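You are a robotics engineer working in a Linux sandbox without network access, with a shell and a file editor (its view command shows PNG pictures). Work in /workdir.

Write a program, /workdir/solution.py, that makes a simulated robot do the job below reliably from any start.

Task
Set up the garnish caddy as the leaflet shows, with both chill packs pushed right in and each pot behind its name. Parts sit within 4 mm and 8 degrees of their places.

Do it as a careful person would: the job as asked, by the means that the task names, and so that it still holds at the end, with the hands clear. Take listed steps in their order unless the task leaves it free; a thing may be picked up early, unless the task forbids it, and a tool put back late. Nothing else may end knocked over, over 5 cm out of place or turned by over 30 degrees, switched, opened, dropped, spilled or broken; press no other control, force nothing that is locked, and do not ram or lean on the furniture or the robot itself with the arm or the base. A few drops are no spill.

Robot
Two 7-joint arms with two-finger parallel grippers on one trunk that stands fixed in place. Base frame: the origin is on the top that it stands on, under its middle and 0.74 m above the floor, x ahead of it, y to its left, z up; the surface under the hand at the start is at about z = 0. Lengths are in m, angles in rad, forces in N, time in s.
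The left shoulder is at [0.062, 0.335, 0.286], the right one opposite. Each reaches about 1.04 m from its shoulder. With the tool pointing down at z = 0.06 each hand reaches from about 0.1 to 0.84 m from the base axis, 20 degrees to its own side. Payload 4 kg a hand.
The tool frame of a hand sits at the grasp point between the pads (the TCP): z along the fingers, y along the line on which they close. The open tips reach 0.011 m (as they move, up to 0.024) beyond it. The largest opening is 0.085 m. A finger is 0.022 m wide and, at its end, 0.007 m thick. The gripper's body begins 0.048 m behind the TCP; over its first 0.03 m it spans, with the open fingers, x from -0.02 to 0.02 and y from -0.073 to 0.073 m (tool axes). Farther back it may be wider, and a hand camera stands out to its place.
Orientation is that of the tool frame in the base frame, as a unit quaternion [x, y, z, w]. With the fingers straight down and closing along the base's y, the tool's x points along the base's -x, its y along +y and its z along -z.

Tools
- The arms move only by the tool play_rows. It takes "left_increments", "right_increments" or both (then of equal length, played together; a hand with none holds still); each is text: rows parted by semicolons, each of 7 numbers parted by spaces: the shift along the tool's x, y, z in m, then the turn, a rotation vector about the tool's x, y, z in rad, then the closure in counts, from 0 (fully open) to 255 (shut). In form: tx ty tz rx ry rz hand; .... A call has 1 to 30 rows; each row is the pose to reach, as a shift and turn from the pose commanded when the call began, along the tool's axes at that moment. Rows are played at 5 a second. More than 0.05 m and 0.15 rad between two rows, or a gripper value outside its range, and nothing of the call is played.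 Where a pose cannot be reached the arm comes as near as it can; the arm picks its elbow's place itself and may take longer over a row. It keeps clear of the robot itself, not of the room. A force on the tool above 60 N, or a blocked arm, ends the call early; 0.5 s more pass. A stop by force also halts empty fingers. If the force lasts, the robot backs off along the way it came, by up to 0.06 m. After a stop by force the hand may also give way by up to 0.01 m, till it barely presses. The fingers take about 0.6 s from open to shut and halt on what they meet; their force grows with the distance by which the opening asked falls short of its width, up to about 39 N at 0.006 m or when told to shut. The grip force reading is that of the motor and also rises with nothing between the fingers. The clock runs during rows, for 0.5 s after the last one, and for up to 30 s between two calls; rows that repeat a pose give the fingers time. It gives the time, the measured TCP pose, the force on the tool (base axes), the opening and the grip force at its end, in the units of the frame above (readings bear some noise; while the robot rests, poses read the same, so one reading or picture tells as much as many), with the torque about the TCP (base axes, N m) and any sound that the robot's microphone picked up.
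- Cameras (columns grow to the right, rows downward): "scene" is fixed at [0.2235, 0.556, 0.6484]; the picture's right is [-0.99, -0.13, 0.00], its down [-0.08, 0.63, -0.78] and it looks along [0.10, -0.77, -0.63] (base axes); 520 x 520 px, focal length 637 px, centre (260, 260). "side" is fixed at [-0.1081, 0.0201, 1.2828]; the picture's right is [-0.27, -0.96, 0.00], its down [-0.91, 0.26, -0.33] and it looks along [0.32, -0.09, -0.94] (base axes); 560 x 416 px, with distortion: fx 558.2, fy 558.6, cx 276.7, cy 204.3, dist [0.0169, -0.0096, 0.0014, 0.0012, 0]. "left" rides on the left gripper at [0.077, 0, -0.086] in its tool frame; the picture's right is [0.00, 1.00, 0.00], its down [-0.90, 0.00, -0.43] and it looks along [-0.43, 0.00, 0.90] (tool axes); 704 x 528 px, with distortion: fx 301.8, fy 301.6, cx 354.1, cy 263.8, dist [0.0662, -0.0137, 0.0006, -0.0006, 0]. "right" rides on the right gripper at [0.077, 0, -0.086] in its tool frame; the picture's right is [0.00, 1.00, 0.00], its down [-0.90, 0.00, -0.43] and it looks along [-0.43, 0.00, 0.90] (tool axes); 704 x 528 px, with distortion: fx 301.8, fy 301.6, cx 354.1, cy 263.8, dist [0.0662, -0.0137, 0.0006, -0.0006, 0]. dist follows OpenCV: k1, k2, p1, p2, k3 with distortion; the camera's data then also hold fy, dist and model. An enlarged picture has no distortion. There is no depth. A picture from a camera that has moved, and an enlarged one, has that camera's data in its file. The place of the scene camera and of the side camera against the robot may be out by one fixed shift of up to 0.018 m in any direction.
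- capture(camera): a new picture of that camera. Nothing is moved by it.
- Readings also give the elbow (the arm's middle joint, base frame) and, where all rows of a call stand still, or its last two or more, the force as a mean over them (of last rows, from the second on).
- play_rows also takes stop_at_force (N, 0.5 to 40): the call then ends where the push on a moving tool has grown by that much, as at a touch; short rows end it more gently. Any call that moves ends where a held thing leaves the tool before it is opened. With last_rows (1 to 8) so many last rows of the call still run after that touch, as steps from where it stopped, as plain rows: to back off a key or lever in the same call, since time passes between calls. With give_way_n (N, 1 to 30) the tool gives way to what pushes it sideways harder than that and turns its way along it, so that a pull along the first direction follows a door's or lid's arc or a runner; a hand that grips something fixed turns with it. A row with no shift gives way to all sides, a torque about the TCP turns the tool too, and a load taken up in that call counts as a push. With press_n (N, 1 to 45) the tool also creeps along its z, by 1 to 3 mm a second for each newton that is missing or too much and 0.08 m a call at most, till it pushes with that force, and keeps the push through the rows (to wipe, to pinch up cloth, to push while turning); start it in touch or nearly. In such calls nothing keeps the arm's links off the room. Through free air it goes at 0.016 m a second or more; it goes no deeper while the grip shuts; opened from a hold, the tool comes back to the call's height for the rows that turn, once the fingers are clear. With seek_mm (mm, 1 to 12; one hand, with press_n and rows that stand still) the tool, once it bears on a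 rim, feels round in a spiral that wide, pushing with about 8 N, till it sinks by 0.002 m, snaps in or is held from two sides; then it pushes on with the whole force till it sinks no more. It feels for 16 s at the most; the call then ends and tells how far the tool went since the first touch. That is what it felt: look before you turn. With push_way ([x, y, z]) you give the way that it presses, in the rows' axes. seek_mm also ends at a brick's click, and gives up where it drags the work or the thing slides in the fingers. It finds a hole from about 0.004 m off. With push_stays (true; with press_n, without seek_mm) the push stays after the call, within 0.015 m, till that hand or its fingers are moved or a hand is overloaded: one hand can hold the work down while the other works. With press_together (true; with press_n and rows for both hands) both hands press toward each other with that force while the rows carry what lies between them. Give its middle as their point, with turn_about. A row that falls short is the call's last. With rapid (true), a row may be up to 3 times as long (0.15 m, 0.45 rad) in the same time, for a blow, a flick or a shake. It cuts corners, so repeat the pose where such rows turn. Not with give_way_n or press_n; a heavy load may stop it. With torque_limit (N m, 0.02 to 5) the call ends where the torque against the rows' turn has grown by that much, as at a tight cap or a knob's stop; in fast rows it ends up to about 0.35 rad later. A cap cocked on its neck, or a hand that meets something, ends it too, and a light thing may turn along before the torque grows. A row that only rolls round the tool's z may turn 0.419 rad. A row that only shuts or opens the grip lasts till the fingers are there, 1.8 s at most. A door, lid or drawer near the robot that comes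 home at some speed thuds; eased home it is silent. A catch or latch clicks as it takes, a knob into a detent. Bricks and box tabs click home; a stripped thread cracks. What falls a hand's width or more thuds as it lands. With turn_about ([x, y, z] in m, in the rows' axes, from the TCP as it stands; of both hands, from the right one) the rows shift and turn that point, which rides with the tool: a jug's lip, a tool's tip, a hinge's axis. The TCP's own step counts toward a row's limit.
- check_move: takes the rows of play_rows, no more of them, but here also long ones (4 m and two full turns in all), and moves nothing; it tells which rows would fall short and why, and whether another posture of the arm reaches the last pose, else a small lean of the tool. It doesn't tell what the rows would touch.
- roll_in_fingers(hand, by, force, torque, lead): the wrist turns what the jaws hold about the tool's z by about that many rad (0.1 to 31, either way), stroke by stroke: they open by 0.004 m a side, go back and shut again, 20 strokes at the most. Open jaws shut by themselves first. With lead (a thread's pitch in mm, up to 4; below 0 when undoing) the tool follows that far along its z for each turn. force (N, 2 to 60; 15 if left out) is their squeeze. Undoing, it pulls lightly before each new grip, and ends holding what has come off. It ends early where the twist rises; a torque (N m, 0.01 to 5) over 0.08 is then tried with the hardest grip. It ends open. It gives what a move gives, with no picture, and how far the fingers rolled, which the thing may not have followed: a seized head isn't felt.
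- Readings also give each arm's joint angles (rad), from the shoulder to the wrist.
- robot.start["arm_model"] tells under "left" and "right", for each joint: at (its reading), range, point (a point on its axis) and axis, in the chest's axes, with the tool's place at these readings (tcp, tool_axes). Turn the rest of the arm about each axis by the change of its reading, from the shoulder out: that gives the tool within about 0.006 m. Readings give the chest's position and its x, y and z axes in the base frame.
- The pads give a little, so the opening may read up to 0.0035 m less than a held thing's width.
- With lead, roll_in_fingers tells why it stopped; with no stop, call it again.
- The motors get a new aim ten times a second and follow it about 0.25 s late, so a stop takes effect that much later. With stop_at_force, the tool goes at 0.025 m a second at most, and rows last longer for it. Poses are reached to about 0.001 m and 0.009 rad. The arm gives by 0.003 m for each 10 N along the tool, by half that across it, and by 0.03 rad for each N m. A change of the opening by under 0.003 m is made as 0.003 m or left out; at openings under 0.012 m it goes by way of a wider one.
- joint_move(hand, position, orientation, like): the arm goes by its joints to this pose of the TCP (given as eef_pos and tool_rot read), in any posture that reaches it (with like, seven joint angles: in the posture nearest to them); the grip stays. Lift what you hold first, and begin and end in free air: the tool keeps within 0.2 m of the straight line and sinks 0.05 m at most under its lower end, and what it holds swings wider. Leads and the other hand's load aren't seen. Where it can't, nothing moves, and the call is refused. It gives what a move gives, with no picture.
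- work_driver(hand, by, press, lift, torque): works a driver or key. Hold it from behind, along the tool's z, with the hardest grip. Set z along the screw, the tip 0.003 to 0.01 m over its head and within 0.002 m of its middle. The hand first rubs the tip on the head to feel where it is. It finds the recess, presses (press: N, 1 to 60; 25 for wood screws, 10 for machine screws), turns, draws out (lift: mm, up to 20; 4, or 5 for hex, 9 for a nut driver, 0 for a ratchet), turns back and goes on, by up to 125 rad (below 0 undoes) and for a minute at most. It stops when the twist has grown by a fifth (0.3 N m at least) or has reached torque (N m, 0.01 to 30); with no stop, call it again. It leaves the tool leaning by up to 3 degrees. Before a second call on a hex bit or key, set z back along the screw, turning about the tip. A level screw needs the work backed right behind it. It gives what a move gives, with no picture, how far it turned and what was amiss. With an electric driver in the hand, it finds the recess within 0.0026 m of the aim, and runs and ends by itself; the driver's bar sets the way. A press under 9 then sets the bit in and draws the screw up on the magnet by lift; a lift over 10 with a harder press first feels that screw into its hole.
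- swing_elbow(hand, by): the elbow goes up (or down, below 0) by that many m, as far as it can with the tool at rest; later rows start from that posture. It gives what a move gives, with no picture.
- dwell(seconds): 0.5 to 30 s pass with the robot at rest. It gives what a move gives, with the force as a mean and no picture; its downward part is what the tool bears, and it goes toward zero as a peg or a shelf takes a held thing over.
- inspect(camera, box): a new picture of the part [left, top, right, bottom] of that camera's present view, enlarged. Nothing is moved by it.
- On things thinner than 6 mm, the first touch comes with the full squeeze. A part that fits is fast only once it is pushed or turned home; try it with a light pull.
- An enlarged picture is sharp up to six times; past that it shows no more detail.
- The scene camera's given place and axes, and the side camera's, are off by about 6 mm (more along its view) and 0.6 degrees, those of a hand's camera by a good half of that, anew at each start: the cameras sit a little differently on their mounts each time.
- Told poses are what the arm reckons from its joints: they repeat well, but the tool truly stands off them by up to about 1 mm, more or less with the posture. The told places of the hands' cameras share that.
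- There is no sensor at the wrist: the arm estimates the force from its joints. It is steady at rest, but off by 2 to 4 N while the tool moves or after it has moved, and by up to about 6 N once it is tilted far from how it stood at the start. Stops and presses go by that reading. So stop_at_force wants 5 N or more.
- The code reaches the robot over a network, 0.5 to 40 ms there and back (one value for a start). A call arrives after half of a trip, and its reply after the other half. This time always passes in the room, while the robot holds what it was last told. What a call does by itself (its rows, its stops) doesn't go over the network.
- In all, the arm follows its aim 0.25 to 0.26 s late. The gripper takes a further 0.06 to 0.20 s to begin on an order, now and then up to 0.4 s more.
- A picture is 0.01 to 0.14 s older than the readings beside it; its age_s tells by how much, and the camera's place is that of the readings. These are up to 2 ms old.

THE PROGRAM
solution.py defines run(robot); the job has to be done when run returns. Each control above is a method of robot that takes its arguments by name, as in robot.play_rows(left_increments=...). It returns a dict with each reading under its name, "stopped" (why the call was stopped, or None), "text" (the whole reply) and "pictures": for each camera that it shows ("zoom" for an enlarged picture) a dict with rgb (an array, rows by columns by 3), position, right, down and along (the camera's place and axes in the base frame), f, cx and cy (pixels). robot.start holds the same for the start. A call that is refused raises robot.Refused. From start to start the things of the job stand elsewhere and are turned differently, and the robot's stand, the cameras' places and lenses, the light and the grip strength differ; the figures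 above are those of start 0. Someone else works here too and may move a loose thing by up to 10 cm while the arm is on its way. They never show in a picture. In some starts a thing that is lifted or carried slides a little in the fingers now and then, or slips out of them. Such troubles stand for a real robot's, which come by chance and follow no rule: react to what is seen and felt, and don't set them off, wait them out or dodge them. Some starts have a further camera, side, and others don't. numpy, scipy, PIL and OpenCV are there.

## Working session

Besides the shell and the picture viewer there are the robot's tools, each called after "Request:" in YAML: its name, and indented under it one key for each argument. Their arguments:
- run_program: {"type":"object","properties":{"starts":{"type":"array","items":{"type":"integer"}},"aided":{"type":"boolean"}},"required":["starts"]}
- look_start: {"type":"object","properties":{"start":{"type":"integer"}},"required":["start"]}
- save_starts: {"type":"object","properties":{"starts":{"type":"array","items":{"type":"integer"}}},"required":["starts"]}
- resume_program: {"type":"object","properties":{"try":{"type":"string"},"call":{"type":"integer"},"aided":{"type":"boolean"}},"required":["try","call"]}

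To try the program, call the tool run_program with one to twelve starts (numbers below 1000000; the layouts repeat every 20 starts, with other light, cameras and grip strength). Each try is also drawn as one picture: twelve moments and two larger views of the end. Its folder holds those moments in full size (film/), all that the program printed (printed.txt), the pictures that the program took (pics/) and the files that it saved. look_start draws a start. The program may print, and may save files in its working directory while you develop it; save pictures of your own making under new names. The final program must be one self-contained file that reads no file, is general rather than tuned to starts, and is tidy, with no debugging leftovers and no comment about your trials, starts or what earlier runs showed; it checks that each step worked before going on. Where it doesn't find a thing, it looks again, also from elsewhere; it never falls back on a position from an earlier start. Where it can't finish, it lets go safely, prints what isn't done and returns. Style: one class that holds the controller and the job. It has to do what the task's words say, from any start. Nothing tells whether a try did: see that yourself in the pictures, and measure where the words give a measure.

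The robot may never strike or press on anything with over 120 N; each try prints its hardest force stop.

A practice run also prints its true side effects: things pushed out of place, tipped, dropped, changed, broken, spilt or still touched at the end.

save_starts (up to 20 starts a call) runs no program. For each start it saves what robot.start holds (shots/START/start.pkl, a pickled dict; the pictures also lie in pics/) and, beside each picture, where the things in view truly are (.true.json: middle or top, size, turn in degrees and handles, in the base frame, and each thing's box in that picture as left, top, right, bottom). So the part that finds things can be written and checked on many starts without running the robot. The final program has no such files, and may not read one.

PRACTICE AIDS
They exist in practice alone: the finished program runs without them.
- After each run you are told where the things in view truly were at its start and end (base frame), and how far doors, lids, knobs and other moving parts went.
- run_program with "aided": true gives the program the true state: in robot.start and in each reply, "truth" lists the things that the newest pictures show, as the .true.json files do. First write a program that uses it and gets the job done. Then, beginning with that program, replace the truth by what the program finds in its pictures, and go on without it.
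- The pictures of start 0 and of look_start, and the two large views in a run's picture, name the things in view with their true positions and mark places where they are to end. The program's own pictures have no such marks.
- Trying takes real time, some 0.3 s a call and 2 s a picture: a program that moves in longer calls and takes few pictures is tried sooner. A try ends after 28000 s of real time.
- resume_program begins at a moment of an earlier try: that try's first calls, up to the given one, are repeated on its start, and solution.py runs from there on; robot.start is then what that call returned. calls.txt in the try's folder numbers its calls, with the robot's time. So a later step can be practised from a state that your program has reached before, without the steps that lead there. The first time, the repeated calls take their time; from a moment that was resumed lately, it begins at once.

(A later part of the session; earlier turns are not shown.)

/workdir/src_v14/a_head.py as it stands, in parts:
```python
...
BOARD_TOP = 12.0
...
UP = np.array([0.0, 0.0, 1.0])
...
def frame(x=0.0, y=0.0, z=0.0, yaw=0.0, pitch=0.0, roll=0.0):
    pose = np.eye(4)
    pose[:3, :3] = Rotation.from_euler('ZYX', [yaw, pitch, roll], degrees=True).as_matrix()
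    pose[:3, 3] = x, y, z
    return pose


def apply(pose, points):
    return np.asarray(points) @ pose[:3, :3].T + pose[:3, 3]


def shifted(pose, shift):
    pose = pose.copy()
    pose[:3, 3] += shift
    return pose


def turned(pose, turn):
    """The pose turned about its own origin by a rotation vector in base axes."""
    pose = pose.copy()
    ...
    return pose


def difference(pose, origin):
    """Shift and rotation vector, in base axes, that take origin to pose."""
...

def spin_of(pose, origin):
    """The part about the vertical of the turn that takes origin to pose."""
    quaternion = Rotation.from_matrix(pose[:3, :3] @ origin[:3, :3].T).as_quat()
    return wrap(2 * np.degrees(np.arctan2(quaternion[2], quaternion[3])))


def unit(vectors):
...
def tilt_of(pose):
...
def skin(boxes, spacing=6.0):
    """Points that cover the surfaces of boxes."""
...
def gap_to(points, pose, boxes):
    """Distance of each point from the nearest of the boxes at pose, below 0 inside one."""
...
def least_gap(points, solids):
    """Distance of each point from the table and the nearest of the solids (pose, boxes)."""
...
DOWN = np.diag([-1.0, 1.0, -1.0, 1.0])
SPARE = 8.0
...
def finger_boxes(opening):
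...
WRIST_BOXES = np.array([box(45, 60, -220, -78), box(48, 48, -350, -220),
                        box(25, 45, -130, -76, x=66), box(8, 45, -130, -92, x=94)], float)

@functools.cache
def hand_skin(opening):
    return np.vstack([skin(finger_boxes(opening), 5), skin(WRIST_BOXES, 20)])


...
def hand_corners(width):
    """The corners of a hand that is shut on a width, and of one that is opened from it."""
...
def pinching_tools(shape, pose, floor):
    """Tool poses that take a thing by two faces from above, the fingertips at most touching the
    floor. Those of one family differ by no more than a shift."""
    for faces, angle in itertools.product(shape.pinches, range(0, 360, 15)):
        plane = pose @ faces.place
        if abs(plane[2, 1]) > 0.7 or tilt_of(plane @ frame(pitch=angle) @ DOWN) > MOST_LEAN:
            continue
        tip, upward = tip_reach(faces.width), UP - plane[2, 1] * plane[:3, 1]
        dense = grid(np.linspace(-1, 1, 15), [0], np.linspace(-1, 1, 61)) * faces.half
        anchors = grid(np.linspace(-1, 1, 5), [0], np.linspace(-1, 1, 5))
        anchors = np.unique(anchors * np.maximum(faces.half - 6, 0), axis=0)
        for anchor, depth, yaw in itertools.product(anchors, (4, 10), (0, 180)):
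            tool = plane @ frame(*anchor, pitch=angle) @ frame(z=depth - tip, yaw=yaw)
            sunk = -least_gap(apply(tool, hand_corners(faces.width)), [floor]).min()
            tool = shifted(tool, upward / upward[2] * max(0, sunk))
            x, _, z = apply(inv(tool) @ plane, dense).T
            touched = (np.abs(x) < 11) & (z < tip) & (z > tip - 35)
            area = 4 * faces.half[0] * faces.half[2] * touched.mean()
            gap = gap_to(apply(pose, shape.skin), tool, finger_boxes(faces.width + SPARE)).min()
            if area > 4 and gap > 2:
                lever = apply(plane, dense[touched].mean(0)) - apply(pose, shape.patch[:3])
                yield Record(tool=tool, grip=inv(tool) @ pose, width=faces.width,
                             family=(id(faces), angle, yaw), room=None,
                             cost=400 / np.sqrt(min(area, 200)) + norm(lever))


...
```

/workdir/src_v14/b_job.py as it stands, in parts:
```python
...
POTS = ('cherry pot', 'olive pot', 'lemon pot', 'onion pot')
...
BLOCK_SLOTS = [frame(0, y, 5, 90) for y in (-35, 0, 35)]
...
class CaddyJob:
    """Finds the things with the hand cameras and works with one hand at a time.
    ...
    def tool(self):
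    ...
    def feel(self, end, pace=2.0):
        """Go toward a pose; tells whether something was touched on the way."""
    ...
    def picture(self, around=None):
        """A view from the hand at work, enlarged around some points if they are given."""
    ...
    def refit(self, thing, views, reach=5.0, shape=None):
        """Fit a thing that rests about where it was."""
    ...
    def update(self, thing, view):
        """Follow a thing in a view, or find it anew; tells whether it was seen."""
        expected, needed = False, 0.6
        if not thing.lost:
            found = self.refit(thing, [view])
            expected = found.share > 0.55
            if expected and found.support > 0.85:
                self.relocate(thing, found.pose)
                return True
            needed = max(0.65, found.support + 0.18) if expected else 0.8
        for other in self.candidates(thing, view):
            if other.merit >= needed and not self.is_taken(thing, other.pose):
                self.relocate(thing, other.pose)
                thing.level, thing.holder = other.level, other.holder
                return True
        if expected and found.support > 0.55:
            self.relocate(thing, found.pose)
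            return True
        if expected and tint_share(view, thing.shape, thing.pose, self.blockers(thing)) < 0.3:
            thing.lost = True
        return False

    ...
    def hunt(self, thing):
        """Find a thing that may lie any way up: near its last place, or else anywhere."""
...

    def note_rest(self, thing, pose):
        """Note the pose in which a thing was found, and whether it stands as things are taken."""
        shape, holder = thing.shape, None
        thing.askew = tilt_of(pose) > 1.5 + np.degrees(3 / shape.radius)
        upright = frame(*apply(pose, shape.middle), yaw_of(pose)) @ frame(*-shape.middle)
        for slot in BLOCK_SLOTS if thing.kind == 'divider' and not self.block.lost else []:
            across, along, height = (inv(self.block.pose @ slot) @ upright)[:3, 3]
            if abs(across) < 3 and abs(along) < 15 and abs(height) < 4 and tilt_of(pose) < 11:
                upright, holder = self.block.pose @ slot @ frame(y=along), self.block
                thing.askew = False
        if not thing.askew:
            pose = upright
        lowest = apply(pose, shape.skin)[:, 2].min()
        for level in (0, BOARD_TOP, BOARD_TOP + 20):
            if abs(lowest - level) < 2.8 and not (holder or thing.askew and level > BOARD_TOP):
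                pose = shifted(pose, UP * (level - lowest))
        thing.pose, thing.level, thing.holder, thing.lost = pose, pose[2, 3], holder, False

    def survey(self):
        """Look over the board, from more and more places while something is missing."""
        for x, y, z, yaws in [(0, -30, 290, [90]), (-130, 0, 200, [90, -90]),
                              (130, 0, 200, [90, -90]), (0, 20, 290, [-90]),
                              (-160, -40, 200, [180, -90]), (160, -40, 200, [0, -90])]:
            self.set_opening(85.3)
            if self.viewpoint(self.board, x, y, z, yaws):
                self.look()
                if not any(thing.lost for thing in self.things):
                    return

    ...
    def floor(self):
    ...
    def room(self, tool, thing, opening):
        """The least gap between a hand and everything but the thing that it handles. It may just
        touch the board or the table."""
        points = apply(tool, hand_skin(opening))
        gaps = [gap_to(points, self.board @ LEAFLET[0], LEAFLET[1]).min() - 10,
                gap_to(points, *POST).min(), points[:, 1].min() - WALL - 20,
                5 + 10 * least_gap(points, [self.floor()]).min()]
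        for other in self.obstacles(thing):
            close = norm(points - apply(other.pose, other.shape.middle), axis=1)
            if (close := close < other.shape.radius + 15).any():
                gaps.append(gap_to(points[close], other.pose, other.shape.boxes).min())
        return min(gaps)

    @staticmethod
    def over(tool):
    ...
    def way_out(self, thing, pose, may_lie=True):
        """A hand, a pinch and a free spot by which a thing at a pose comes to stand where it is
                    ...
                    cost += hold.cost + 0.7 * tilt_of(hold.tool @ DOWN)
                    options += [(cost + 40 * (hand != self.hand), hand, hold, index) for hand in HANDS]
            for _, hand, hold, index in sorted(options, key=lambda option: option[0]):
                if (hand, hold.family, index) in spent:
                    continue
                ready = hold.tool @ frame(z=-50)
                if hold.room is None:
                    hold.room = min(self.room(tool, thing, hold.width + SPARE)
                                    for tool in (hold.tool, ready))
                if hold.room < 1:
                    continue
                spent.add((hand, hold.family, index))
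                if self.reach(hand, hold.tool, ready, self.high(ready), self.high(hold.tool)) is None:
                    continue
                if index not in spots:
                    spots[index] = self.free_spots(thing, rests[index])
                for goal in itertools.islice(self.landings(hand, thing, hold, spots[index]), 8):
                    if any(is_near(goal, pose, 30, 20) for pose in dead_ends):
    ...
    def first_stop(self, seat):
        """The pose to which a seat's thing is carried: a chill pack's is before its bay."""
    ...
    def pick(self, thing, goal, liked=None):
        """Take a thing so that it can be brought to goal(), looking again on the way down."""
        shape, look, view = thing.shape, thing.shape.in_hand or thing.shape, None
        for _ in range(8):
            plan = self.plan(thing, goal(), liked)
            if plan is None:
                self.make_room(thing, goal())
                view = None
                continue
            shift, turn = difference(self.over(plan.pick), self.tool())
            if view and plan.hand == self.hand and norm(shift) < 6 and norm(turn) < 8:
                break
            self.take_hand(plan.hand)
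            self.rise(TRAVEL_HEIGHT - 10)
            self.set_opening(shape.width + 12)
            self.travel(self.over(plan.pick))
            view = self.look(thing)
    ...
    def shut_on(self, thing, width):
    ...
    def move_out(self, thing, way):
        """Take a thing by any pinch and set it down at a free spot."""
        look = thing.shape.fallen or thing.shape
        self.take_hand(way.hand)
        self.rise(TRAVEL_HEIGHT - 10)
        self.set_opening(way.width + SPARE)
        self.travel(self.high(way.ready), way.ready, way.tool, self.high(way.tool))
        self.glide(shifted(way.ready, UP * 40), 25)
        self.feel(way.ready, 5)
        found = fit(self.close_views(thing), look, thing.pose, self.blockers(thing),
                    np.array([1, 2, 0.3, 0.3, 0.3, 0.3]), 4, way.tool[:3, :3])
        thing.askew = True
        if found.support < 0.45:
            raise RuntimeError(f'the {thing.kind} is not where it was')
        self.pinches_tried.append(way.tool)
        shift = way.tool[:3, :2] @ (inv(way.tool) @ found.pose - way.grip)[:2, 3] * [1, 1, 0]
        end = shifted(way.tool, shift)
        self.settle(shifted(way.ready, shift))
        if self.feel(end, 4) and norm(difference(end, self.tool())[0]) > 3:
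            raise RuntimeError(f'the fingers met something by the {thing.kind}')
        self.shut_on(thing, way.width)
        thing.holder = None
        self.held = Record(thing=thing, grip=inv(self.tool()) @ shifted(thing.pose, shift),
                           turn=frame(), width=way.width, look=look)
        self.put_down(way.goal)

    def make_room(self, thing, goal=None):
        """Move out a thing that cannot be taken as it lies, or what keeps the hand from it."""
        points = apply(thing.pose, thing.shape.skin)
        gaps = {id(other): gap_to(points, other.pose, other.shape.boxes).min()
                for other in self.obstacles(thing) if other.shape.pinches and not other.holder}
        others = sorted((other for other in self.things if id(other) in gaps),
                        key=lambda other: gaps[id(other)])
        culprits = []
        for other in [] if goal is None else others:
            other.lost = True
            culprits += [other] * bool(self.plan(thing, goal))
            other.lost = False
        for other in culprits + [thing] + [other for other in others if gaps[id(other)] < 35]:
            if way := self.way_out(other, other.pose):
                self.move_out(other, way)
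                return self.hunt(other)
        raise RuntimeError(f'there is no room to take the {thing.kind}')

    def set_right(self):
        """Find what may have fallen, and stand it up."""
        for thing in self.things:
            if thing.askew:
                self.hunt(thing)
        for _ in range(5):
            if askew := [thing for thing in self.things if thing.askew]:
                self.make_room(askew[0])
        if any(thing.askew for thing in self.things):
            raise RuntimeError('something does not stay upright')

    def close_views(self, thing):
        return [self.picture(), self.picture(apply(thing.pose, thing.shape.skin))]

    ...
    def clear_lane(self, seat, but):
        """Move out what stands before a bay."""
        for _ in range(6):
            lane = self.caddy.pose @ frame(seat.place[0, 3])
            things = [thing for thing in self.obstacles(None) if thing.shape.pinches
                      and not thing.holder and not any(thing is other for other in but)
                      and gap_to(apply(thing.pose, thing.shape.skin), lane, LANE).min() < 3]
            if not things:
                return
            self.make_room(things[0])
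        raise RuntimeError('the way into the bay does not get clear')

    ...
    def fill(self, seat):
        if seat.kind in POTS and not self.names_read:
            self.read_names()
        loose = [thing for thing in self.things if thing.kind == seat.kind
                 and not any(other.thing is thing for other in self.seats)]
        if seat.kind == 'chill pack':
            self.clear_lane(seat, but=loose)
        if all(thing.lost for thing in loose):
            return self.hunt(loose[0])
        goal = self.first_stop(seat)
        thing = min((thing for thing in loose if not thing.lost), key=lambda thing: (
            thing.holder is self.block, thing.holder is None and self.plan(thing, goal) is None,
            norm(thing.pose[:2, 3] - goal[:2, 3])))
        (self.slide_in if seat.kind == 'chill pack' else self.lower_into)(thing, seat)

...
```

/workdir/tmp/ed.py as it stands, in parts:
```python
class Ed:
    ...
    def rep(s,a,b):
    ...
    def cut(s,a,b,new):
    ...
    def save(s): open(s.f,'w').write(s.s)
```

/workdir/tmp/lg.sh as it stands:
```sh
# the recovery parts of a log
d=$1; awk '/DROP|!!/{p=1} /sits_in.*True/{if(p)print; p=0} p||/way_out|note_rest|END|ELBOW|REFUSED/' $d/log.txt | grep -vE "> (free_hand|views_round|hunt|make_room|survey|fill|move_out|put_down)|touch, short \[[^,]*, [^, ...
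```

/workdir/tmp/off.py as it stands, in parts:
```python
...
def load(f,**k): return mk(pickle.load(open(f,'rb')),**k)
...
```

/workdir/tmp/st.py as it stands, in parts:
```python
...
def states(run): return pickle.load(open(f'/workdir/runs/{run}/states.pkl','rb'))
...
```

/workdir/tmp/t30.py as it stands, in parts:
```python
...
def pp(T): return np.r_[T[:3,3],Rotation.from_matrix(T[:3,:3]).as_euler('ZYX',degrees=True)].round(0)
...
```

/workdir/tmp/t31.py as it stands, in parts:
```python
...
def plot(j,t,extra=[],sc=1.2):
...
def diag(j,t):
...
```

```bash
cd /workdir; for s in 29 33 40 46; do echo "=== $s"; grep -E "way_out divider|shut_on divider|did not close|met something by|note_rest divider|DROP div|touch, short" runs/015_start$s/log.txt | awk '/note_rest divider|way_out|DROP|!!|shut_on/{print; p=($0~/way_out/); next} p' | sed -e 's/  */ /g' -e 's/RuntimeError//' -e "s/array(//g" -e "s/, / /g" | cut -c1-215 | head -32; done
```

```text
=== 29
[232 469s] DROP divider [396. 95. 115.] lean 12
[253 516s] note_rest divider [ 362.83 113. 13.74 -173.02 -87.53 -20.69] tilt 88 askew None true-est [ 0.8 1.2 -0.6] tilt 90
[253 516s] way_out divider cpu 3.3 None
[290 613s] way_out divider cpu 3.3 ('right' 'w' 44 'lean 2' 'tool' [383.33 107.72 34.99 76.31 -0.87 177.69]) 'grip' [ -0.04 -22.  20.38 90.  90.  0. ]) 'goal' [223.99 -49.75 13.3  179.85 -90.  0. ]) 'room 10.4')
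[301 636s] !! move_out ('the fingers did not close on the divider')
[321 688s] note_rest divider [ 426.09 100.08 13.44 -100.97 -89.72 88.91] tilt 90 askew None true-est [0.4 1.3 0.6] tilt 90
[321 688s] way_out divider cpu 5.3 ('right' 'w' 44 'lean 0' 'tool' [ 404.56 104.6  33.71 -102.06 0.28 179.99]) 'grip' [ 0.01 -22.  20.27 90.  90.  0. ]) 'goal' [254.09 -9.83 13.3  -0.15 -90.  0. ]) 'room 5.9')
[330 729s] shut_on divider w 44.1
[357 788s] note_rest divider [211.18 -10.88 13.88 99.42 -88.84 80.31] tilt 90 askew None true-est [-0.2 1. 0. ] tilt 90
[357 788s] way_out divider cpu 4.7 ('left' 'w' 58 'lean 30' 'tool' [237.69 -10.59 34.75 -0.93 29.8  178.68]) 'grip' [ -12.63 -0.  31.29 -180.  60.  -180. ]) 'goal' [ 229.04 -29.77 12.  -150.15 0.  0. ]) 'room 5.5')
[369 823s] shut_on divider w 57.8
[397 888s] note_rest divider [ 232.15 -28.48 13.89 -174.67 -87.23 24.87] tilt 87 askew None true-est [-0.1 0.4 -0.9] tilt 90
[397 888s] way_out divider cpu 0.9 ('left' 'w' 58 'lean 33' 'tool' [ 250.84 -17.12 34.74 -149.08 32.51 -178.62]) 'grip' [ 29.65 0.  5.83 180.  60.  -0. ]) 'goal' [ 229.04 -29.77 56.  -150.15 0.  -180. ]) 'room 3.5')
[408 915s] shut_on divider w 57.8
[437 984s] note_rest divider [228.68 -29.86 12. 28.91 0. 0. ] tilt 0 upright None true-est [ 0.3 -0.1 0. ] tilt 0
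=== 33
[216 440s] DROP divider [394. 93. 113.] lean 9
[237 488s] note_rest divider [ 357.76 110.3 13.92 -120.65 -88.75 -78.14] tilt 90 askew None true-est [-0.6 -0.2 -0. ] tilt 90
[237 488s] way_out divider cpu 2.3 None
[275 584s] way_out divider cpu 2.1 ('right' 'w' 44 'lean 1' 'tool' [378.38 102.89 34.02 71.21 -1.22 179.74]) 'grip' [ -0.05 -22.  20.  90.  90.  0. ]) 'goal' [ 219.26 -157.11 13.3  179.87 -90.  0. ]) 'room 7.2')
[286 607s] !! move_out ('the fingers did not close on the divider')
[306 656s] note_rest divider [ 410.29 94.17 13.81 -100.04 -88.98 82.41] tilt 90 askew None true-est [-1.3 0.2 0.1] tilt 90
[306 656s] way_out divider cpu 2.9 ('right' 'w' 44 'lean 1' 'tool' [ 389.27 100.52 33.92 72.37 -1.01 -179.87]) 'grip' [ -0.04 22.  20.06 -90.  90.  0. ]) 'goal' [ 265.94 -144.71 13.3  29.87 -90.  0. ]) 'room 5.1')
[317 687s] !! move_out ('the fingers did not close on the divider')
[337 739s] note_rest divider [ 362.04 110.86 13.73 -117.34 -89.14 -80.46] tilt 90 askew None true-est [-1. 0.9 0.2] tilt 90
[337 739s] way_out divider cpu 2.5 ('right' 'w' 44 'lean 1' 'tool' [382.86 103.91 33.89 72.21 -0.85 179.86]) 'grip' [ -0.04 -22.  20.11 90.  90.  0. ]) 'goal' [ 219.26 -157.11 13.3  179.87 -90.  0. ]) 'room 6.5')
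[348 762s] shut_on divider w 44.1
[374 826s] note_rest divider [ 263.07 -156.55 13.66 -65.86 -89.22 65.91] tilt 90 askew None true-est [-0.1 0.6 0.2] tilt 90
[374 826s] way_out divider cpu 1.3 ('right' 'w' 58 'lean 30' 'tool' [ 240.68 -156.83 34.47 0.46 30.32 -179.17]) 'grip' [ 29.83 0.  6.67 -180.  60.  0. ]) 'goal' [ 244.08 -237.16 56.  89.87 0.  -180. ]) 'room 4.3')
[384 851s] feel touch short [-2.1 -0.6 -3.7]
[384 851s] !! move_out ('the fingers met something by the divider')
[404 902s] note_rest divider [ 219.14 -156.46 13.54 -95.57 -89.53 -84.3 ] tilt 90 askew None true-est [-0.1 0.4 0.4] tilt 90
[404 902s] way_out divider cpu 1.4 ('right' 'w' 58 'lean 30' 'tool' [ 245.67 -156.57 34.32 0.39 29.95 -179.46]) 'grip' [-12.61 -0.  31.26 180.  60.  180. ]) 'goal' [ 244.08 -237.16 12.  89.87 0.  0. ]) 'room 3.8')
[414 928s] feel touch short [-2.5 -0.2 -3.6]
[414 928s] !! move_out ('the fingers met something by the divider')
[433 978s] note_rest divider [ 263.21 -156.47 13.52 28.71 -89.08 -28.51] tilt 89 askew None true-est [-0.2 0.5 0.2] tilt 90
[433 978s] way_out divider cpu 0.9 ('right' 'w' 58 'lean 46' 'tool' [ 252.03 -156.35 33.47 179.75 -45.81 -179.37]) 'grip' [-22.1  0.  5.88 0.  45.  0. ]) 'goal' [ 284.04 -257.25 56.  119.87 0.  180. ]) 'room 3.4')
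[443 995s] feel touch short [-14.9 -0.4 -13.6]
[443 995s] !! move_out ('the fingers met something by the divider')
[463 1052s] note_rest divider [ 218.95 -156.64 13.6 111.01 -89.37 69.03] tilt 90 askew None true-est [0. 0.6 0.3] tilt 90
[463 1052s] way_out divider cpu 1.3 ('right' 'w' 58 'lean 30' 'tool' [ 261.46 -156.4  34.4  -0.31 29.77 179.32]) 'grip' [-26.57 -0.  39.16 180.  60.  180. ]) 'goal' [ 244.13 -217.16 12.  89.87 0.  0. ]) 'room 1.7')
[473 1077s] feel touch short [-2.4 0.4 -3.8]
[473 1077s] !! move_out ('the fingers met something by the divider')
[493 1126s] note_rest divider [ 219.31 -156.57 13.45 167.3 -88.66 12.8 ] tilt 89 askew None true-est [-0.3 0.5 0. ] tilt 90
[493 1126s] way_out divider cpu 1.2 ('right' 'w' 58 'lean 29' 'tool' [ 261.66 -156.39 34.21 179.93 -28.69 -179.66]) 'grip' [ 27.19 0.  38.54 0.  60.  180. ]) 'goal' [ 244.04 -257.16 12.  89.87 0.  0. ]) 'room 13.3')
[504 1146s] shut_on divider w 57.6
[534 1233s] note_rest divider [ 243.69 -300.2 14.53 -155.55 -87.33 65.26] tilt 89 askew None true-est [ 0.2 0.2 -1. ] tilt 90
[534 1233s] way_out divider cpu 0.9 ('right' 'w' 58 'lean 29' 'tool' [ 242.94 -273.81 35.54 88.35 28.85 177.23]) 'grip' [ -12.94 0.  31.16 -180.  60.  -180. ]) 'goal' [ 243.95 -297.16 12.  -0.13 0.  0. ]) 'room 20.5
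=== 40
[222 450s] DROP divider [405. 57. 115.] lean 11
[242 494s] note_rest divider [414.29 47.23 20.96 -88.23 -66.46 42.09] tilt 73 askew None true-est [-0.1 0.3 -2.5] tilt 76
[242 494s] way_out divider cpu 3.2 ('right' 'w' 44 'lean 17' 'tool' [ 419.22 72.49 50.49 45.97 -1.22 -162.75]) 'grip' [-22.22 22.  23.61 180.  75.  -90. ]) 'goal' [248.08 34.12 13.3  0.12 -90.  0. ]) 'room 4.6')
[253 523s] shut_on divider w 43.2
[280 585s] note_rest divider [203.04 32.86 13.5 174.99 -85.41 4.92] tilt 85 askew None true-est [ 0. 0.2 -1.3] tilt 90
[280 585s] way_out divider cpu 0.5 ('right' 'w' 58 'lean 25' 'tool' [228.86 32.95 34.2  -0.29 25.42 179.56]) 'grip' [ -14.44 0.  29.79 -180.  60.  -180. ]) 'goal' [223.08 34.07 12.  150.12 0.  0. ]) 'room 1.4')
[290 602s] shut_on divider w 57.6
[318 667s] note_rest divider [222.55 33.93 12. 149.89 0. 0. ] tilt 0 upright None true-est [0.4 0.1 0. ] tilt 180
[361 750s] DROP divider [437. 106. 120.] lean 15
[382 801s] note_rest divider [ 432.43 102.94 33.27 -131.54 -89.55 -53.79] tilt 90 askew None true-est [0.7 0.1 0.6] tilt 90
[382 801s] way_out divider cpu 1.7 None
[401 867s] note_rest divider [432.45 102.97 33.01 170.11 -88.6 4.43] tilt 89 askew None true-est [0.7 0.1 0.5] tilt 90
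[401 867s] way_out divider cpu 1.8 None
[420 923s] note_rest divider [476.62 98.78 33.21 14.42 -88.77 -19.79] tilt 89 askew None true-est [0.3 0.2 0.3] tilt 90
[420 923s] way_out divider cpu 3.7 ('right' 'w' 44 'lean 15' 'tool' [ 452.49 73.48 50.9  84.33 -14.58 -178.81]) 'grip' [22.22 22.  23.61 -0.  75.  90. ]) 'goal' [ 221.7  -98.43 13.3  -149.88 -90.  0. ]) 'room 1.2')
[431 948s] shut_on divider w 43.9
[458 1005s] note_rest divider [ 222.2 -98.01 13.42 -152.56 -84.88 2.81] tilt 85 askew None true-est [-0.1 -0. -1.4] tilt 90
[458 1005s] way_out divider cpu 0.5 ('right' 'w' 58 'lean 25' 'tool' [244.39 -84.97 34.1  30.12 24.88 179.72]) 'grip' [ -14.65 0.  29.58 -180.  60.  -180. ]) 'goal' [ 243.37 -105.89 12.  120.12 0.  0. ]) 'room 1.6')
[466 1033s] shut_on divider w 57.6
[493 1094s] note_rest divider [ 243.27 -105.58 12. 120.2 0. 0. ] tilt 0 upright None true-est [0.7 0.6 0. ] tilt 180
=== 46
[186 373s] DROP divider [412. 170. 116.] lean 12
[207 436s] note_rest divider [447.61 167.81 33.79 40. -85.33 -38.54] tilt 86 askew None true-est [ 0.3 0.7 -1.2] tilt 90
[207 436s] way_out divider cpu 0.9 None
[225 497s] note_rest divider [448.55 167.58 34.63 60.95 -86.19 -60.3 ] tilt 88 askew None true-est [-0.6 0.6 -1.4] tilt 90
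[225 497s] way_out divider cpu 1.2 None
[243 554s] note_rest divider [448.33 167.69 34.12 41.41 -85.59 -40.66] tilt 87 askew None true-est [-0.4 0.6 -1.4] tilt 90
[243 554s] way_out divider cpu 0.9 None
[261 609s] note_rest divider [448.21 167.65 33.2 28.29 -84.92 -27.77] tilt 86 askew None true-est [-0.3 0.5 -0.9] tilt 90
[261 609s] way_out divider cpu 1.0 None
[279 666s] note_rest divider [448.38 167.82 34.16 54.18 -85.48 -53.41] tilt 87 askew None true-est [-0.4 0.4 -1.2] tilt 90
[279 666s] way_out divider cpu 1.4 None
[297 727s] note_rest divider [448.2 167.7 34.7 58.98 -86.06 -57.87] tilt 88 askew None true-est [-0.2 0.7 -1.5] tilt 90
[297 727s] way_out divider cpu 1.6 None
[315 786s] note_rest divider [448.2 167.77 34.8 54.97 -85.83 -53.85] tilt 88 askew None true-est [-0.2 0.6 -1.7] tilt 90
[315 786s] way_out divider cpu 1.5 None
```

```bash
cd /workdir; grep -B3 -A0 "slipped out" runs/01[0-5]_*/log.txt | grep -E "CALL|slipped|DROP" | sed -e 's/  */ /g' -e 's/RuntimeError//' -e 's/runs.//' -e 's/.log.txt//' | grep -v DROP | grep -E "left the tool|slipped" | cut -c1-220 | grep -A1 "left the tool" | grep -v "^--" | sed -e "s/CALL.*left the tool[^[]*//" | head -70
```

```text
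013_start1-[56 101s] [] F [-0.3, -2.4, -0.5] at [0.3583, -0.2863, 0.0862]
013_start1:[56 103s] !! put_down ('the chill pack slipped out of the fingers')
013_start1-[757 1090s] [] F [0.3, 0.9, -2.9] at [0.4121, 0.1743, 0.1168]
013_start1:[757 1092s] !! fill ('the divider slipped out of the fingers')
013_start12-[325 509s] [] F [0.1, -0.4, -1.9] at [0.1987, -0.1062, 0.1567]
013_start12:[325 509s] !! fill ('the pick cup slipped out of the fingers')
013_start3-[239 351s] [] F [-0.5, 0.0, 0.1] at [0.2398, 0.1103, 0.1554]
013_start3:[239 353s] !! fill ('the olive pot slipped out of the fingers')
013_start8-[323 465s] [] F [-0.3, 0.4, 0.3] at [0.2178, -0.185, 0.1319]
013_start8:[323 467s] !! fill ('the pick cup slipped out of the fingers')
013_start9-[57 102s] [] F [1.4, -0.4, 0.2] at [0.306, -0.2019, 0.1056]
013_start9:[57 103s] !! put_down ('the chill pack slipped out of the fingers')
015_start29-[536 1146s] [] F [0.4, 0.2, -1.4] at [0.3353, 0.1957, 0.1439]
015_start29:[536 1148s] !! fill ('the cherry pot slipped out of the fingers')
015_start29-[736 1603s] ['heard: thud'] F [-0.6, 0.2, -0.2] at [0.3011, 0.091, 0.1612]
015_start29:[736 1604s] !! fill ('the lemon pot slipped out of the fingers')
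015_start40-[657 1463s] ['heard: thud'] F [-0.3, 0.8, 1.2] at [0.2428, -0.0868, 0.2049]
015_start40:[657 1468s] !! put_down ('the cherry pot slipped out of the fingers')
```

```bash
cd /workdir/tmp; cat t30.py; echo ------; cat t31.py; echo ------; cat st.py; echo ------; cat t34.py; ls *.pkl
```

```text
import warnings; warnings.simplefilter('ignore')
import sys,pickle,time,glob,types
sys.path.insert(0,'/workdir/src')
src=open('/workdir/src/a_head.py').read()+open('/workdir/src/b_job.py').read()
exec(compile(src,'sol','exec'))
np.set_printoptions(suppress=True,precision=2,linewidth=200)
def pp(T): return np.r_[T[:3,3],Rotation.from_matrix(T[:3,:3]).as_euler('ZYX',degrees=True)].round(0)
R=pickle.load(open('fallen.pkl','rb'))
def job(name):
    st,call=name.split(':')
    start=pickle.load(open(f'/workdir/shots/{int(st)%20}/start.pkl','rb'))
    j=CaddyJob(types.SimpleNamespace(start=start))
    S=pickle.load(open(f'/workdir/runs/014_start{st}/states.pkl','rb')); s=S[int(call)]
    j.board=s['board']; j.hand=s['hand']
    for t,(k,T,l,lev,seat) in zip(j.things,s['things']):
        t.pose,t.lost,t.level=T,l,lev
        t.holder=j.caddy if seat else (j.block if k=='divider' and abs(lev-17)<.1 else None)
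    kind,_,idx=R[name]
    if kind!='chill pack':
        for t,seat in zip(j.things[6:8],j.seats[:2]): t.pose,t.lost,t.holder,seat.thing=j.caddy.pose@seat.place,False,j.caddy,t
    return j
if __name__=='__main__':
  for name,(kind,pose,idx) in R.items():
    if len(sys.argv)>1 and not (sys.argv[1] in kind): continue
    if len(sys.argv)>2 and name not in sys.argv[2:]: continue
    try: j=job(name); t=j.things[idx]
    except KeyError: continue
    j.note_rest(t,min((pose@s for s in t.shape.stands),key=tilt_of))
    c=time.time(); out=[]
    print(name,kind,pp(inv(j.caddy.pose)@t.pose),'tilt %.0f'%tilt_of(t.pose),'askew' if t.askew else 'upright',end=' ')
    if t.askew:
        w=j.way_out(t,t.pose)
        print('->',w and (w.hand,w.width,'lean %.0f'%tilt_of(w.tool@DOWN),'land lean %.0f'%tilt_of(w.goal@inv(w.grip)@DOWN),'goal tilt %.0f'%tilt_of(w.goal),'room %.1f'%w.room,'cost %.0f'%w.cost),'t %.1f'%(time.time()-c),flush=True)
    else: print('holds',[len(j.holds(h,t,t.pose,12)) for h in HANDS])
------
from t30 import *
import collections
from PIL import Image
def plot(j,t,extra=[],sc=1.2):
    im=np.full((int(420*sc),int(700*sc),3),255,np.uint8); back=inv(j.board)
    def P(p): q=apply(back,p); return np.c_[(q[:,0]+350)*sc,(210-q[:,1])*sc].round().astype(np.int32)
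    cv2.polylines(im,[P(apply(j.board,np.c_[rounded(290,160),np.zeros(4)]))],True,(0,0,0))
    for o in j.things:
        if o.lost: continue
        for b in o.shape.boxes: cv2.polylines(im,[cv2.convexHull(P(apply(o.pose,skin([b],999))))],True,(255,0,0) if o is t else (90,90,90))
    for T,boxes,c in extra:
        for b in boxes: cv2.polylines(im,[cv2.convexHull(P(apply(T,skin([b],999))))],True,c)
    cv2.circle(im,tuple(P(np.zeros((1,3)))[0].tolist()),8,(0,0,255))
    return im
def diag(j,t):
    holds=list(pinching_tools(t.shape,t.pose,j.floor())); C=collections.Counter()
    for h in holds:
        for i,rests in enumerate([t.shape.stands,t.shape.lies]):
            if any(j.landing_cost(h,r) is not None for r in rests):
                key=(i,h.width); C[key+('land',)]+=1
                room=min(j.room(x,t,h.width+SPARE) for x in (h.tool,h.tool@frame(z=-50)))
                if room>=1:
                    C[key+('room',)]+=1
                    if any(j.reach(x,h.tool) is not None for x in HANDS): C[key+('reach',)]+=1
    return len(holds),dict(C)
if __name__=='__main__':
  ims=[]
  for name in sys.argv[1:]:
    kind,pose,idx=R[name]; j=job(name); t=j.things[idx]; pose=min((pose@s for s in t.shape.stands),key=tilt_of); j.note_rest(t,pose)
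    print(name,kind,pp(t.pose),diag(j,t),flush=True); im=plot(j,t,sc=.9); cv2.putText(im,name,(4,16),0,.6,(0,0,0)); ims.append(im)
  while len(ims)%3: ims.append(ims[0]*0)
  Image.fromarray(np.vstack([np.hstack(ims[k:k+3]) for k in range(0,len(ims),3)])).save('m.png')
------
from off import *
import glob
def states(run): return pickle.load(open(f'/workdir/runs/{run}/states.pkl','rb'))
def view(run,S,c):
    s=S[c]; F=sorted([f for f in glob.glob(f'/workdir/runs/{run}/pics/*.png') if '/000_' not in f],key=lambda f:int(f.split('/')[-1].split('_')[0])); f=F[len(F)-len(S)+list(S).index(c)]; raw=np.array(Image.open(f).convert('RGB'))
    v=Record(**s['view']); v.raw=raw; v.rgb=cv2.GaussianBlur(raw.astype(np.float32),(0,0),.6)*np.float32(100/v.white); v.s=s; return v
def truth(s):
    T=s['truth']; return [tpose(t)+(t['tilt'],) for t in (T['things'] if isinstance(T,dict) else T)] if T else []
def blk(s,but=None): return [(T,SHAPES[k].boxes) for i,(k,T,l,_,_) in enumerate(s['things']) if i!=but and not l and SHAPES[k].opaque]
def half(im): return cv2.resize(im,None,fx=.5,fy=.5,interpolation=cv2.INTER_AREA)
------
from t31 import *
import json
NAME={'garnish caddy':'caddy','clear hood':'hood','divider block':'block','grey prep board':'board'}
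def layout(n):
    start=pickle.load(open(f'/workdir/shots/{n}/start.pkl','rb')); j=CaddyJob(types.SimpleNamespace(start=start)); T={}
    for f in glob.glob(f'/workdir/shots/{n}/pics/*.true.json'):
        d=json.load(open(f)); 
        for t in (d['things'] if isinstance(d,dict) else d): T[(t['name'],tuple(t['centre']))]=t
    for t in T.values():
        k=NAME.get(t['name'],t['name']); c=np.array(t['centre'])*1000; P=frame(c[0],c[1],c[2]-t['size'][2]*500,t['yaw'])
        if k=='board': j.board=frame(c[0],c[1],12,t['yaw']); continue
        if k=='caddy': P=P@frame(-22.6)
        for o in j.things:
            if o.kind==k and o.lost and k!='divider': j.relocate(o,P); break
    return j
if __name__=='__main__':
  for n in range(20):
    j=layout(n); out=[]
    if any(t.lost for t in j.things): print(n,'missing',[t.kind for t in j.things if t.lost])
    for t in j.things[6:8]:
        if t.lost: continue
        tool=t.pose@t.shape.grip; d=[]
        for h in HANDS:
            q=posture(j.arms[h],tool); d.append(None if q is None else round(cdist(links(j.arms[h],q),j.parked[HANDS[1-HANDS.index(h)]]).min()))
        out.append((pp(t.pose)[[0,1,3]],d,[len(j.holds(h,t,t.pose,12)) for h in HANDS]))
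    print(n,out)
  print(posture(j.arms['right'],PARKS['right']),arm_at(j.arms['right'],posture(j.arms['right'],PARKS['right']))[1])
  for n in range(20):
    j=layout(n); out=[]
    for seat,x in zip(j.seats[5:9],CELLS): seat.place=frame(x,0,28)
    for t in j.things[2:]:
        if t.lost: out.append('?'); continue
        r=''
        for s in j.seats:
            if s.kind==t.kind or s.kind in POTS and t.kind in POTS:
                p=j.plan(t,j.caddy.pose@(s.place if t.kind!='chill pack' else frame(s.place[0,3],PACK_STAGED,0))); r+=p.hand[0] if p else '-'
        out.append(r)
    print(n,*out)
fallen.pkl
```

```bash
cd /workdir/tmp; cat > e46.py <<'EOF'
from ed import Ed
a=Ed('a_head.py')
a.rep('''def spin_of(pose, origin):''','''def levelled(pose, pivot):
    """The pose tipped about a point of its own till the steepest of its axes is vertical."""
    axis = pose[:3, np.abs(pose[2, :3]).argmax()]
    way = np.cross(axis * np.sign(axis[2]), UP)
    level = turned(pose, unit(way) * np.degrees(np.arcsin(norm(way))))
    return shifted(level, apply(pose, pivot) - apply(level, pivot))


def spin_of(pose, origin):''')
a.rep('''    """Tool poses that take a thing by two faces from above, the fingertips at most touching the
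    floor. Those of one family differ by no more than a shift."""
''','''    """Tool poses that take a thing by two faces from above, the fingertips at most touching the
    floor or what the thing lies on. Those of one family differ by no more than a shift."""
    surface = apply(pose, shape.skin)
''')
a.rep('''            sunk = -least_gap(apply(tool, hand_corners(faces.width)), [floor]).min()
''','''            corners = apply(tool, hand_corners(faces.width))
            sunk = max(surface[:, 2].min() - corners[:, 2].min(),
                       -least_gap(corners, [floor]).min())
''')
a.rep('''            gap = gap_to(apply(pose, shape.skin), tool, finger_boxes(faces.width + SPARE)).min()
''','''            gap = gap_to(surface, tool, finger_boxes(faces.width + SPARE)).min()
''')
a.rep('''                             family=(id(faces), angle, yaw), room=None,
''','''                             family=(id(faces), angle, yaw), room=None, scrapes=sunk > -0.5,
''')
a.save()
b=Ed('b_job.py')
b.rep('''            needed = max(0.65, found.support + 0.18) if expected else 0.8
''','''            if not expected and any(twin.lost and twin.kind == thing.kind for twin in self.things):
                return False
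            needed = max(0.65, found.support + 0.18) if expected else 0.8
''')
b.cut('''    def note_rest(self, thing, pose):''','''    def survey(self):''','''    def note_rest(self, thing, pose):
        """Note the pose in which a thing was found, and whether it stands as things are taken."""
        shape, holder = thing.shape, None
        level = levelled(pose, shape.middle)
        tipped = norm(difference(level, pose)[1])
        for slot in BLOCK_SLOTS if thing.kind == 'divider' and not self.block.lost else []:
            across, along, height = (inv(self.block.pose @ slot) @ level)[:3, 3]
            if abs(across) < 3 and abs(along) < 15 and abs(height) < 4 and tilt_of(pose) < 11:
                pose, holder = self.block.pose @ slot @ frame(y=along), self.block
        if not holder and tipped < 1.5 + np.degrees(3 / shape.radius):
            pose = level
        lowest = apply(pose, shape.skin)[:, 2].min()
        for height in [] if holder else [0, BOARD_TOP] + [BOARD_TOP + 20] * (pose is level):
            if abs(lowest - height) < 2.8:
                pose = shifted(pose, UP * (height - lowest))
        thing.pose, thing.level, thing.holder, thing.lost = pose, pose[2, 3], holder, False
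        thing.askew = tilt_of(pose) > 1

''')
b.rep('''                gaps.append(gap_to(points[close], other.pose, other.shape.boxes).min())
''','''                gaps.append(gap_to(points[close], other.pose, other.shape.boxes).min())
                if apply(tool, WRIST_CORNERS)[:, 2].min() < other.pose[2, 3] + 80:
                    gaps.append(gap_to(apply(other.pose, other.shape.skin), tool, WRIST_BOXES).min())
''')
b.rep('''                                    for tool in (hold.tool, ready))
''','''                                    for tool in (shifted(hold.tool, 1.5 * UP), ready))
''')
b.rep('''        if self.feel(end, 4) and norm(difference(end, self.tool())[0]) > 3:
            raise RuntimeError(f'the fingers met something by the {thing.kind}')
        self.shut_on(thing, way.width)
''','''        if self.feel(shifted(end, UP * way.scrapes), 4):
            if norm(difference(end, self.tool())[0]) > 4:
                raise RuntimeError(f'the fingers met something by the {thing.kind}')
        elif way.scrapes:
            self.feel(shifted(end, -6 * UP), 1)
        self.shut_on(thing, way.width)
''')
b.rep('''        """Move out a thing that cannot be taken as it lies, or what keeps the hand from it."""
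''','''        """Move out a thing that cannot be taken as it lies, or what keeps the hand from it; tells
        whether there was a way."""
''')
b.rep('''                self.move_out(other, way)
                return self.hunt(other)
        raise RuntimeError(f'there is no room to take the {thing.kind}')
''','''                was_upright = not other.askew
                self.move_out(other, way)
                found = self.refit(other, [self.picture()])
                if was_upright and tilt_of(way.goal) < 1 and found.support > 0.85:
                    self.note_rest(other, found.pose)
                else:
                    self.hunt(other)
                return True
        return False
''')
b.cut('''    def set_right(self):''','''    def close_views''','''    def set_right(self):
        """Find what may have fallen, and stand it up. What is hemmed in waits for its turn, by
        when its neighbours may be in the caddy."""
        for thing in self.things:
            if thing.askew:
                self.hunt(thing)
        for thing in self.things:
            for _ in range(5):
                if not (thing.askew and self.make_room(thing)):
                    break

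''')
b.rep('''                self.make_room(thing, goal())
                view = None
''','''                if not self.make_room(thing, goal()):
                    raise RuntimeError(f'there is no room to take the {thing.kind}')
                view = None
''')
b.rep('''            self.make_room(things[0])
''','''            if not self.make_room(things[0]):
                break
''')
b.rep('''        if all(thing.lost for thing in loose):
            return self.hunt(loose[0])
        goal = self.first_stop(seat)
        thing = min((thing for thing in loose if not thing.lost), key=lambda thing: (
''','''        if not (ready := [thing for thing in loose if not (thing.lost or thing.askew)]):
            if loose[0].lost:
                return self.hunt(loose[0])
            raise RuntimeError(f'the {seat.kind} cannot be stood up')
        goal = self.first_stop(seat)
        thing = min(ready, key=lambda thing: (
''')
b.save()
a=Ed('a_head.py')
a.rep('''

@functools.cache
def hand_skin''','''WRIST_CORNERS = skin(WRIST_BOXES, 999)


@functools.cache
def hand_skin''')
a.save()
EOF
python3 e46.py; cat > t40.py <<'EOF'
from t31 import *
def job_at(run,call):
    st=int(run.split('start')[1]); start=pickle.load(open(f'/workdir/shots/{st%20}/start.pkl','rb'))
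    j=CaddyJob(types.SimpleNamespace(start=start)); S=pickle.load(open(f'/workdir/runs/{run}/states.pkl','rb')); s=S[max(c for c in S if c<=call)]
    j.board=s['board']; j.hand=s['hand']
    for t,(k,T,l,lev,ask) in zip(j.things,s['things']):
        t.pose,t.lost,t.level,t.askew=T,l,lev,ask
        t.holder=j.block if k=='divider' and abs(lev-17)<.1 else None
    for seat in j.seats:
        for t in j.things:
            if t.kind==seat.kind and not t.lost and not t.askew and (norm((inv(j.caddy.pose@seat.place)@t.pose)[:3,3])<4 or t.kind in POTS and abs(t.level-40)<2): seat.thing=t; t.holder=j.caddy
    return j
def show(w): return w and (w.hand,w.width,'lean %.0f'%tilt_of(w.tool@DOWN),'land lean %.0f'%tilt_of(w.goal@inv(w.grip)@DOWN),'goal tilt %.0f'%tilt_of(w.goal),'room %.1f'%w.room,'scr',w.scrapes,pp(w.tool))
if __name__=='__main__':
  ims=[]
  for run,call,p in [('015_start24',335,[324.9,-7.36,57.03,-46.29,-54.98,74.3]),('015_start46',207,[447.61,167.81,33.79,40.,-85.33,-38.54]),('015_start40',382,[432.43,102.94,33.27,-131.54,-89.55,-53.79]),('015_start33',237,[357.76,110.3,13.92,-120.65,-88.75,-78.14]),('015_start33',374,[263.07,-156.55,13.66,-65.86,-89.22,65.91]),('015_start29',253,[362.83,113.,13.74,-173.02,-87.53,-20.69])]:
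    j=job_at(run,call); t=[t for t in j.things if t.askew][0]; j.note_rest(t,frame(*p)); c=time.time(); w=j.way_out(t,t.pose)
    print(run,pp(t.pose),t.askew,show(w),'%.1f s'%(time.time()-c),diag(j,t),flush=True); im=plot(j,t,[(w.tool,finger_boxes(w.width+8)[[1,5]],(0,160,0))] if w else [],sc=.9); cv2.putText(im,run,(4,16),0,.6,(0,0,0)); ims.append(im)
  Image.fromarray(np.vstack([np.hstack(ims[k:k+3]) for k in range(0,len(ims),3)])).save('m.png')
EOF
python3 t40.py
```

```text
015_start24 [325.  -7.  57. -46. -55.  74.] True ('left', 58, 'lean 38', 'land lean 60', 'goal tilt 0', 'room 1.5', 'scr', np.True_, array([ 300.,  -35.,   79., -166.,   16.,  145.])) 1.0 s (214, {(0, 58, 'land'): 21, (1, 58, 'land'): 60, (1, 44, 'land'): 64})
015_start46 [448. 168.  33.   1. -90.   0.] True ('right', 58, 'lean 30', 'land lean 60', 'goal tilt 0', 'room 3.2', 'scr', np.True_, array([ 426.,  167.,   54., -179.,   30., -180.])) 1.2 s (312, {(1, 58, 'land'): 156, (0, 58, 'land'): 56, (0, 58, 'room'): 15, (0, 58, 'reach'): 15, (1, 58, 'room'): 76, (1, 58, 'reach'): 76, (1, 44, 'land'): 156})
015_start40 [432. 103.  33. 175. -90.   0.] True ('right', 58, 'lean 30', 'land lean 60', 'goal tilt 180', 'room 3.4', 'scr', np.True_, array([455., 101.,  54., 175.,  30., 180.])) 0.9 s (312, {(1, 58, 'land'): 156, (0, 58, 'land'): 56, (1, 58, 'room'): 70, (1, 58, 'reach'): 70, (0, 58, 'room'): 14, (0, 58, 'reach'): 14, (1, 44, 'land'): 156, (1, 44, 'room'): 14, (1, 44, 'reach'): 14})
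015_start33 [358. 110.  13. 161. -90.   0.] True None 4.7 s (312, {(1, 58, 'land'): 156, (0, 58, 'land'): 56, (1, 44, 'land'): 156})
015_start33 [ 263. -157.   13.    0.  -90.    0.] True ('right', 58, 'lean 30', 'land lean 60', 'goal tilt 180', 'room 13.2', 'scr', np.True_, array([ 262., -157.,   34., -180.,  -30.,  180.])) 1.8 s (312, {(1, 58, 'land'): 156, (1, 58, 'room'): 118, (1, 58, 'reach'): 118, (0, 58, 'land'): 56, (0, 58, 'room'): 29, (0, 58, 'reach'): 29, (1, 44, 'land'): 156, (1, 44, 'room'): 91, (1, 44, 'reach'): 65})
015_start29 [363. 113.  13. 166. -90.   0.] True None 3.5 s (312, {(1, 58, 'land'): 156, (0, 58, 'land'): 56, (1, 44, 'land'): 156})
```

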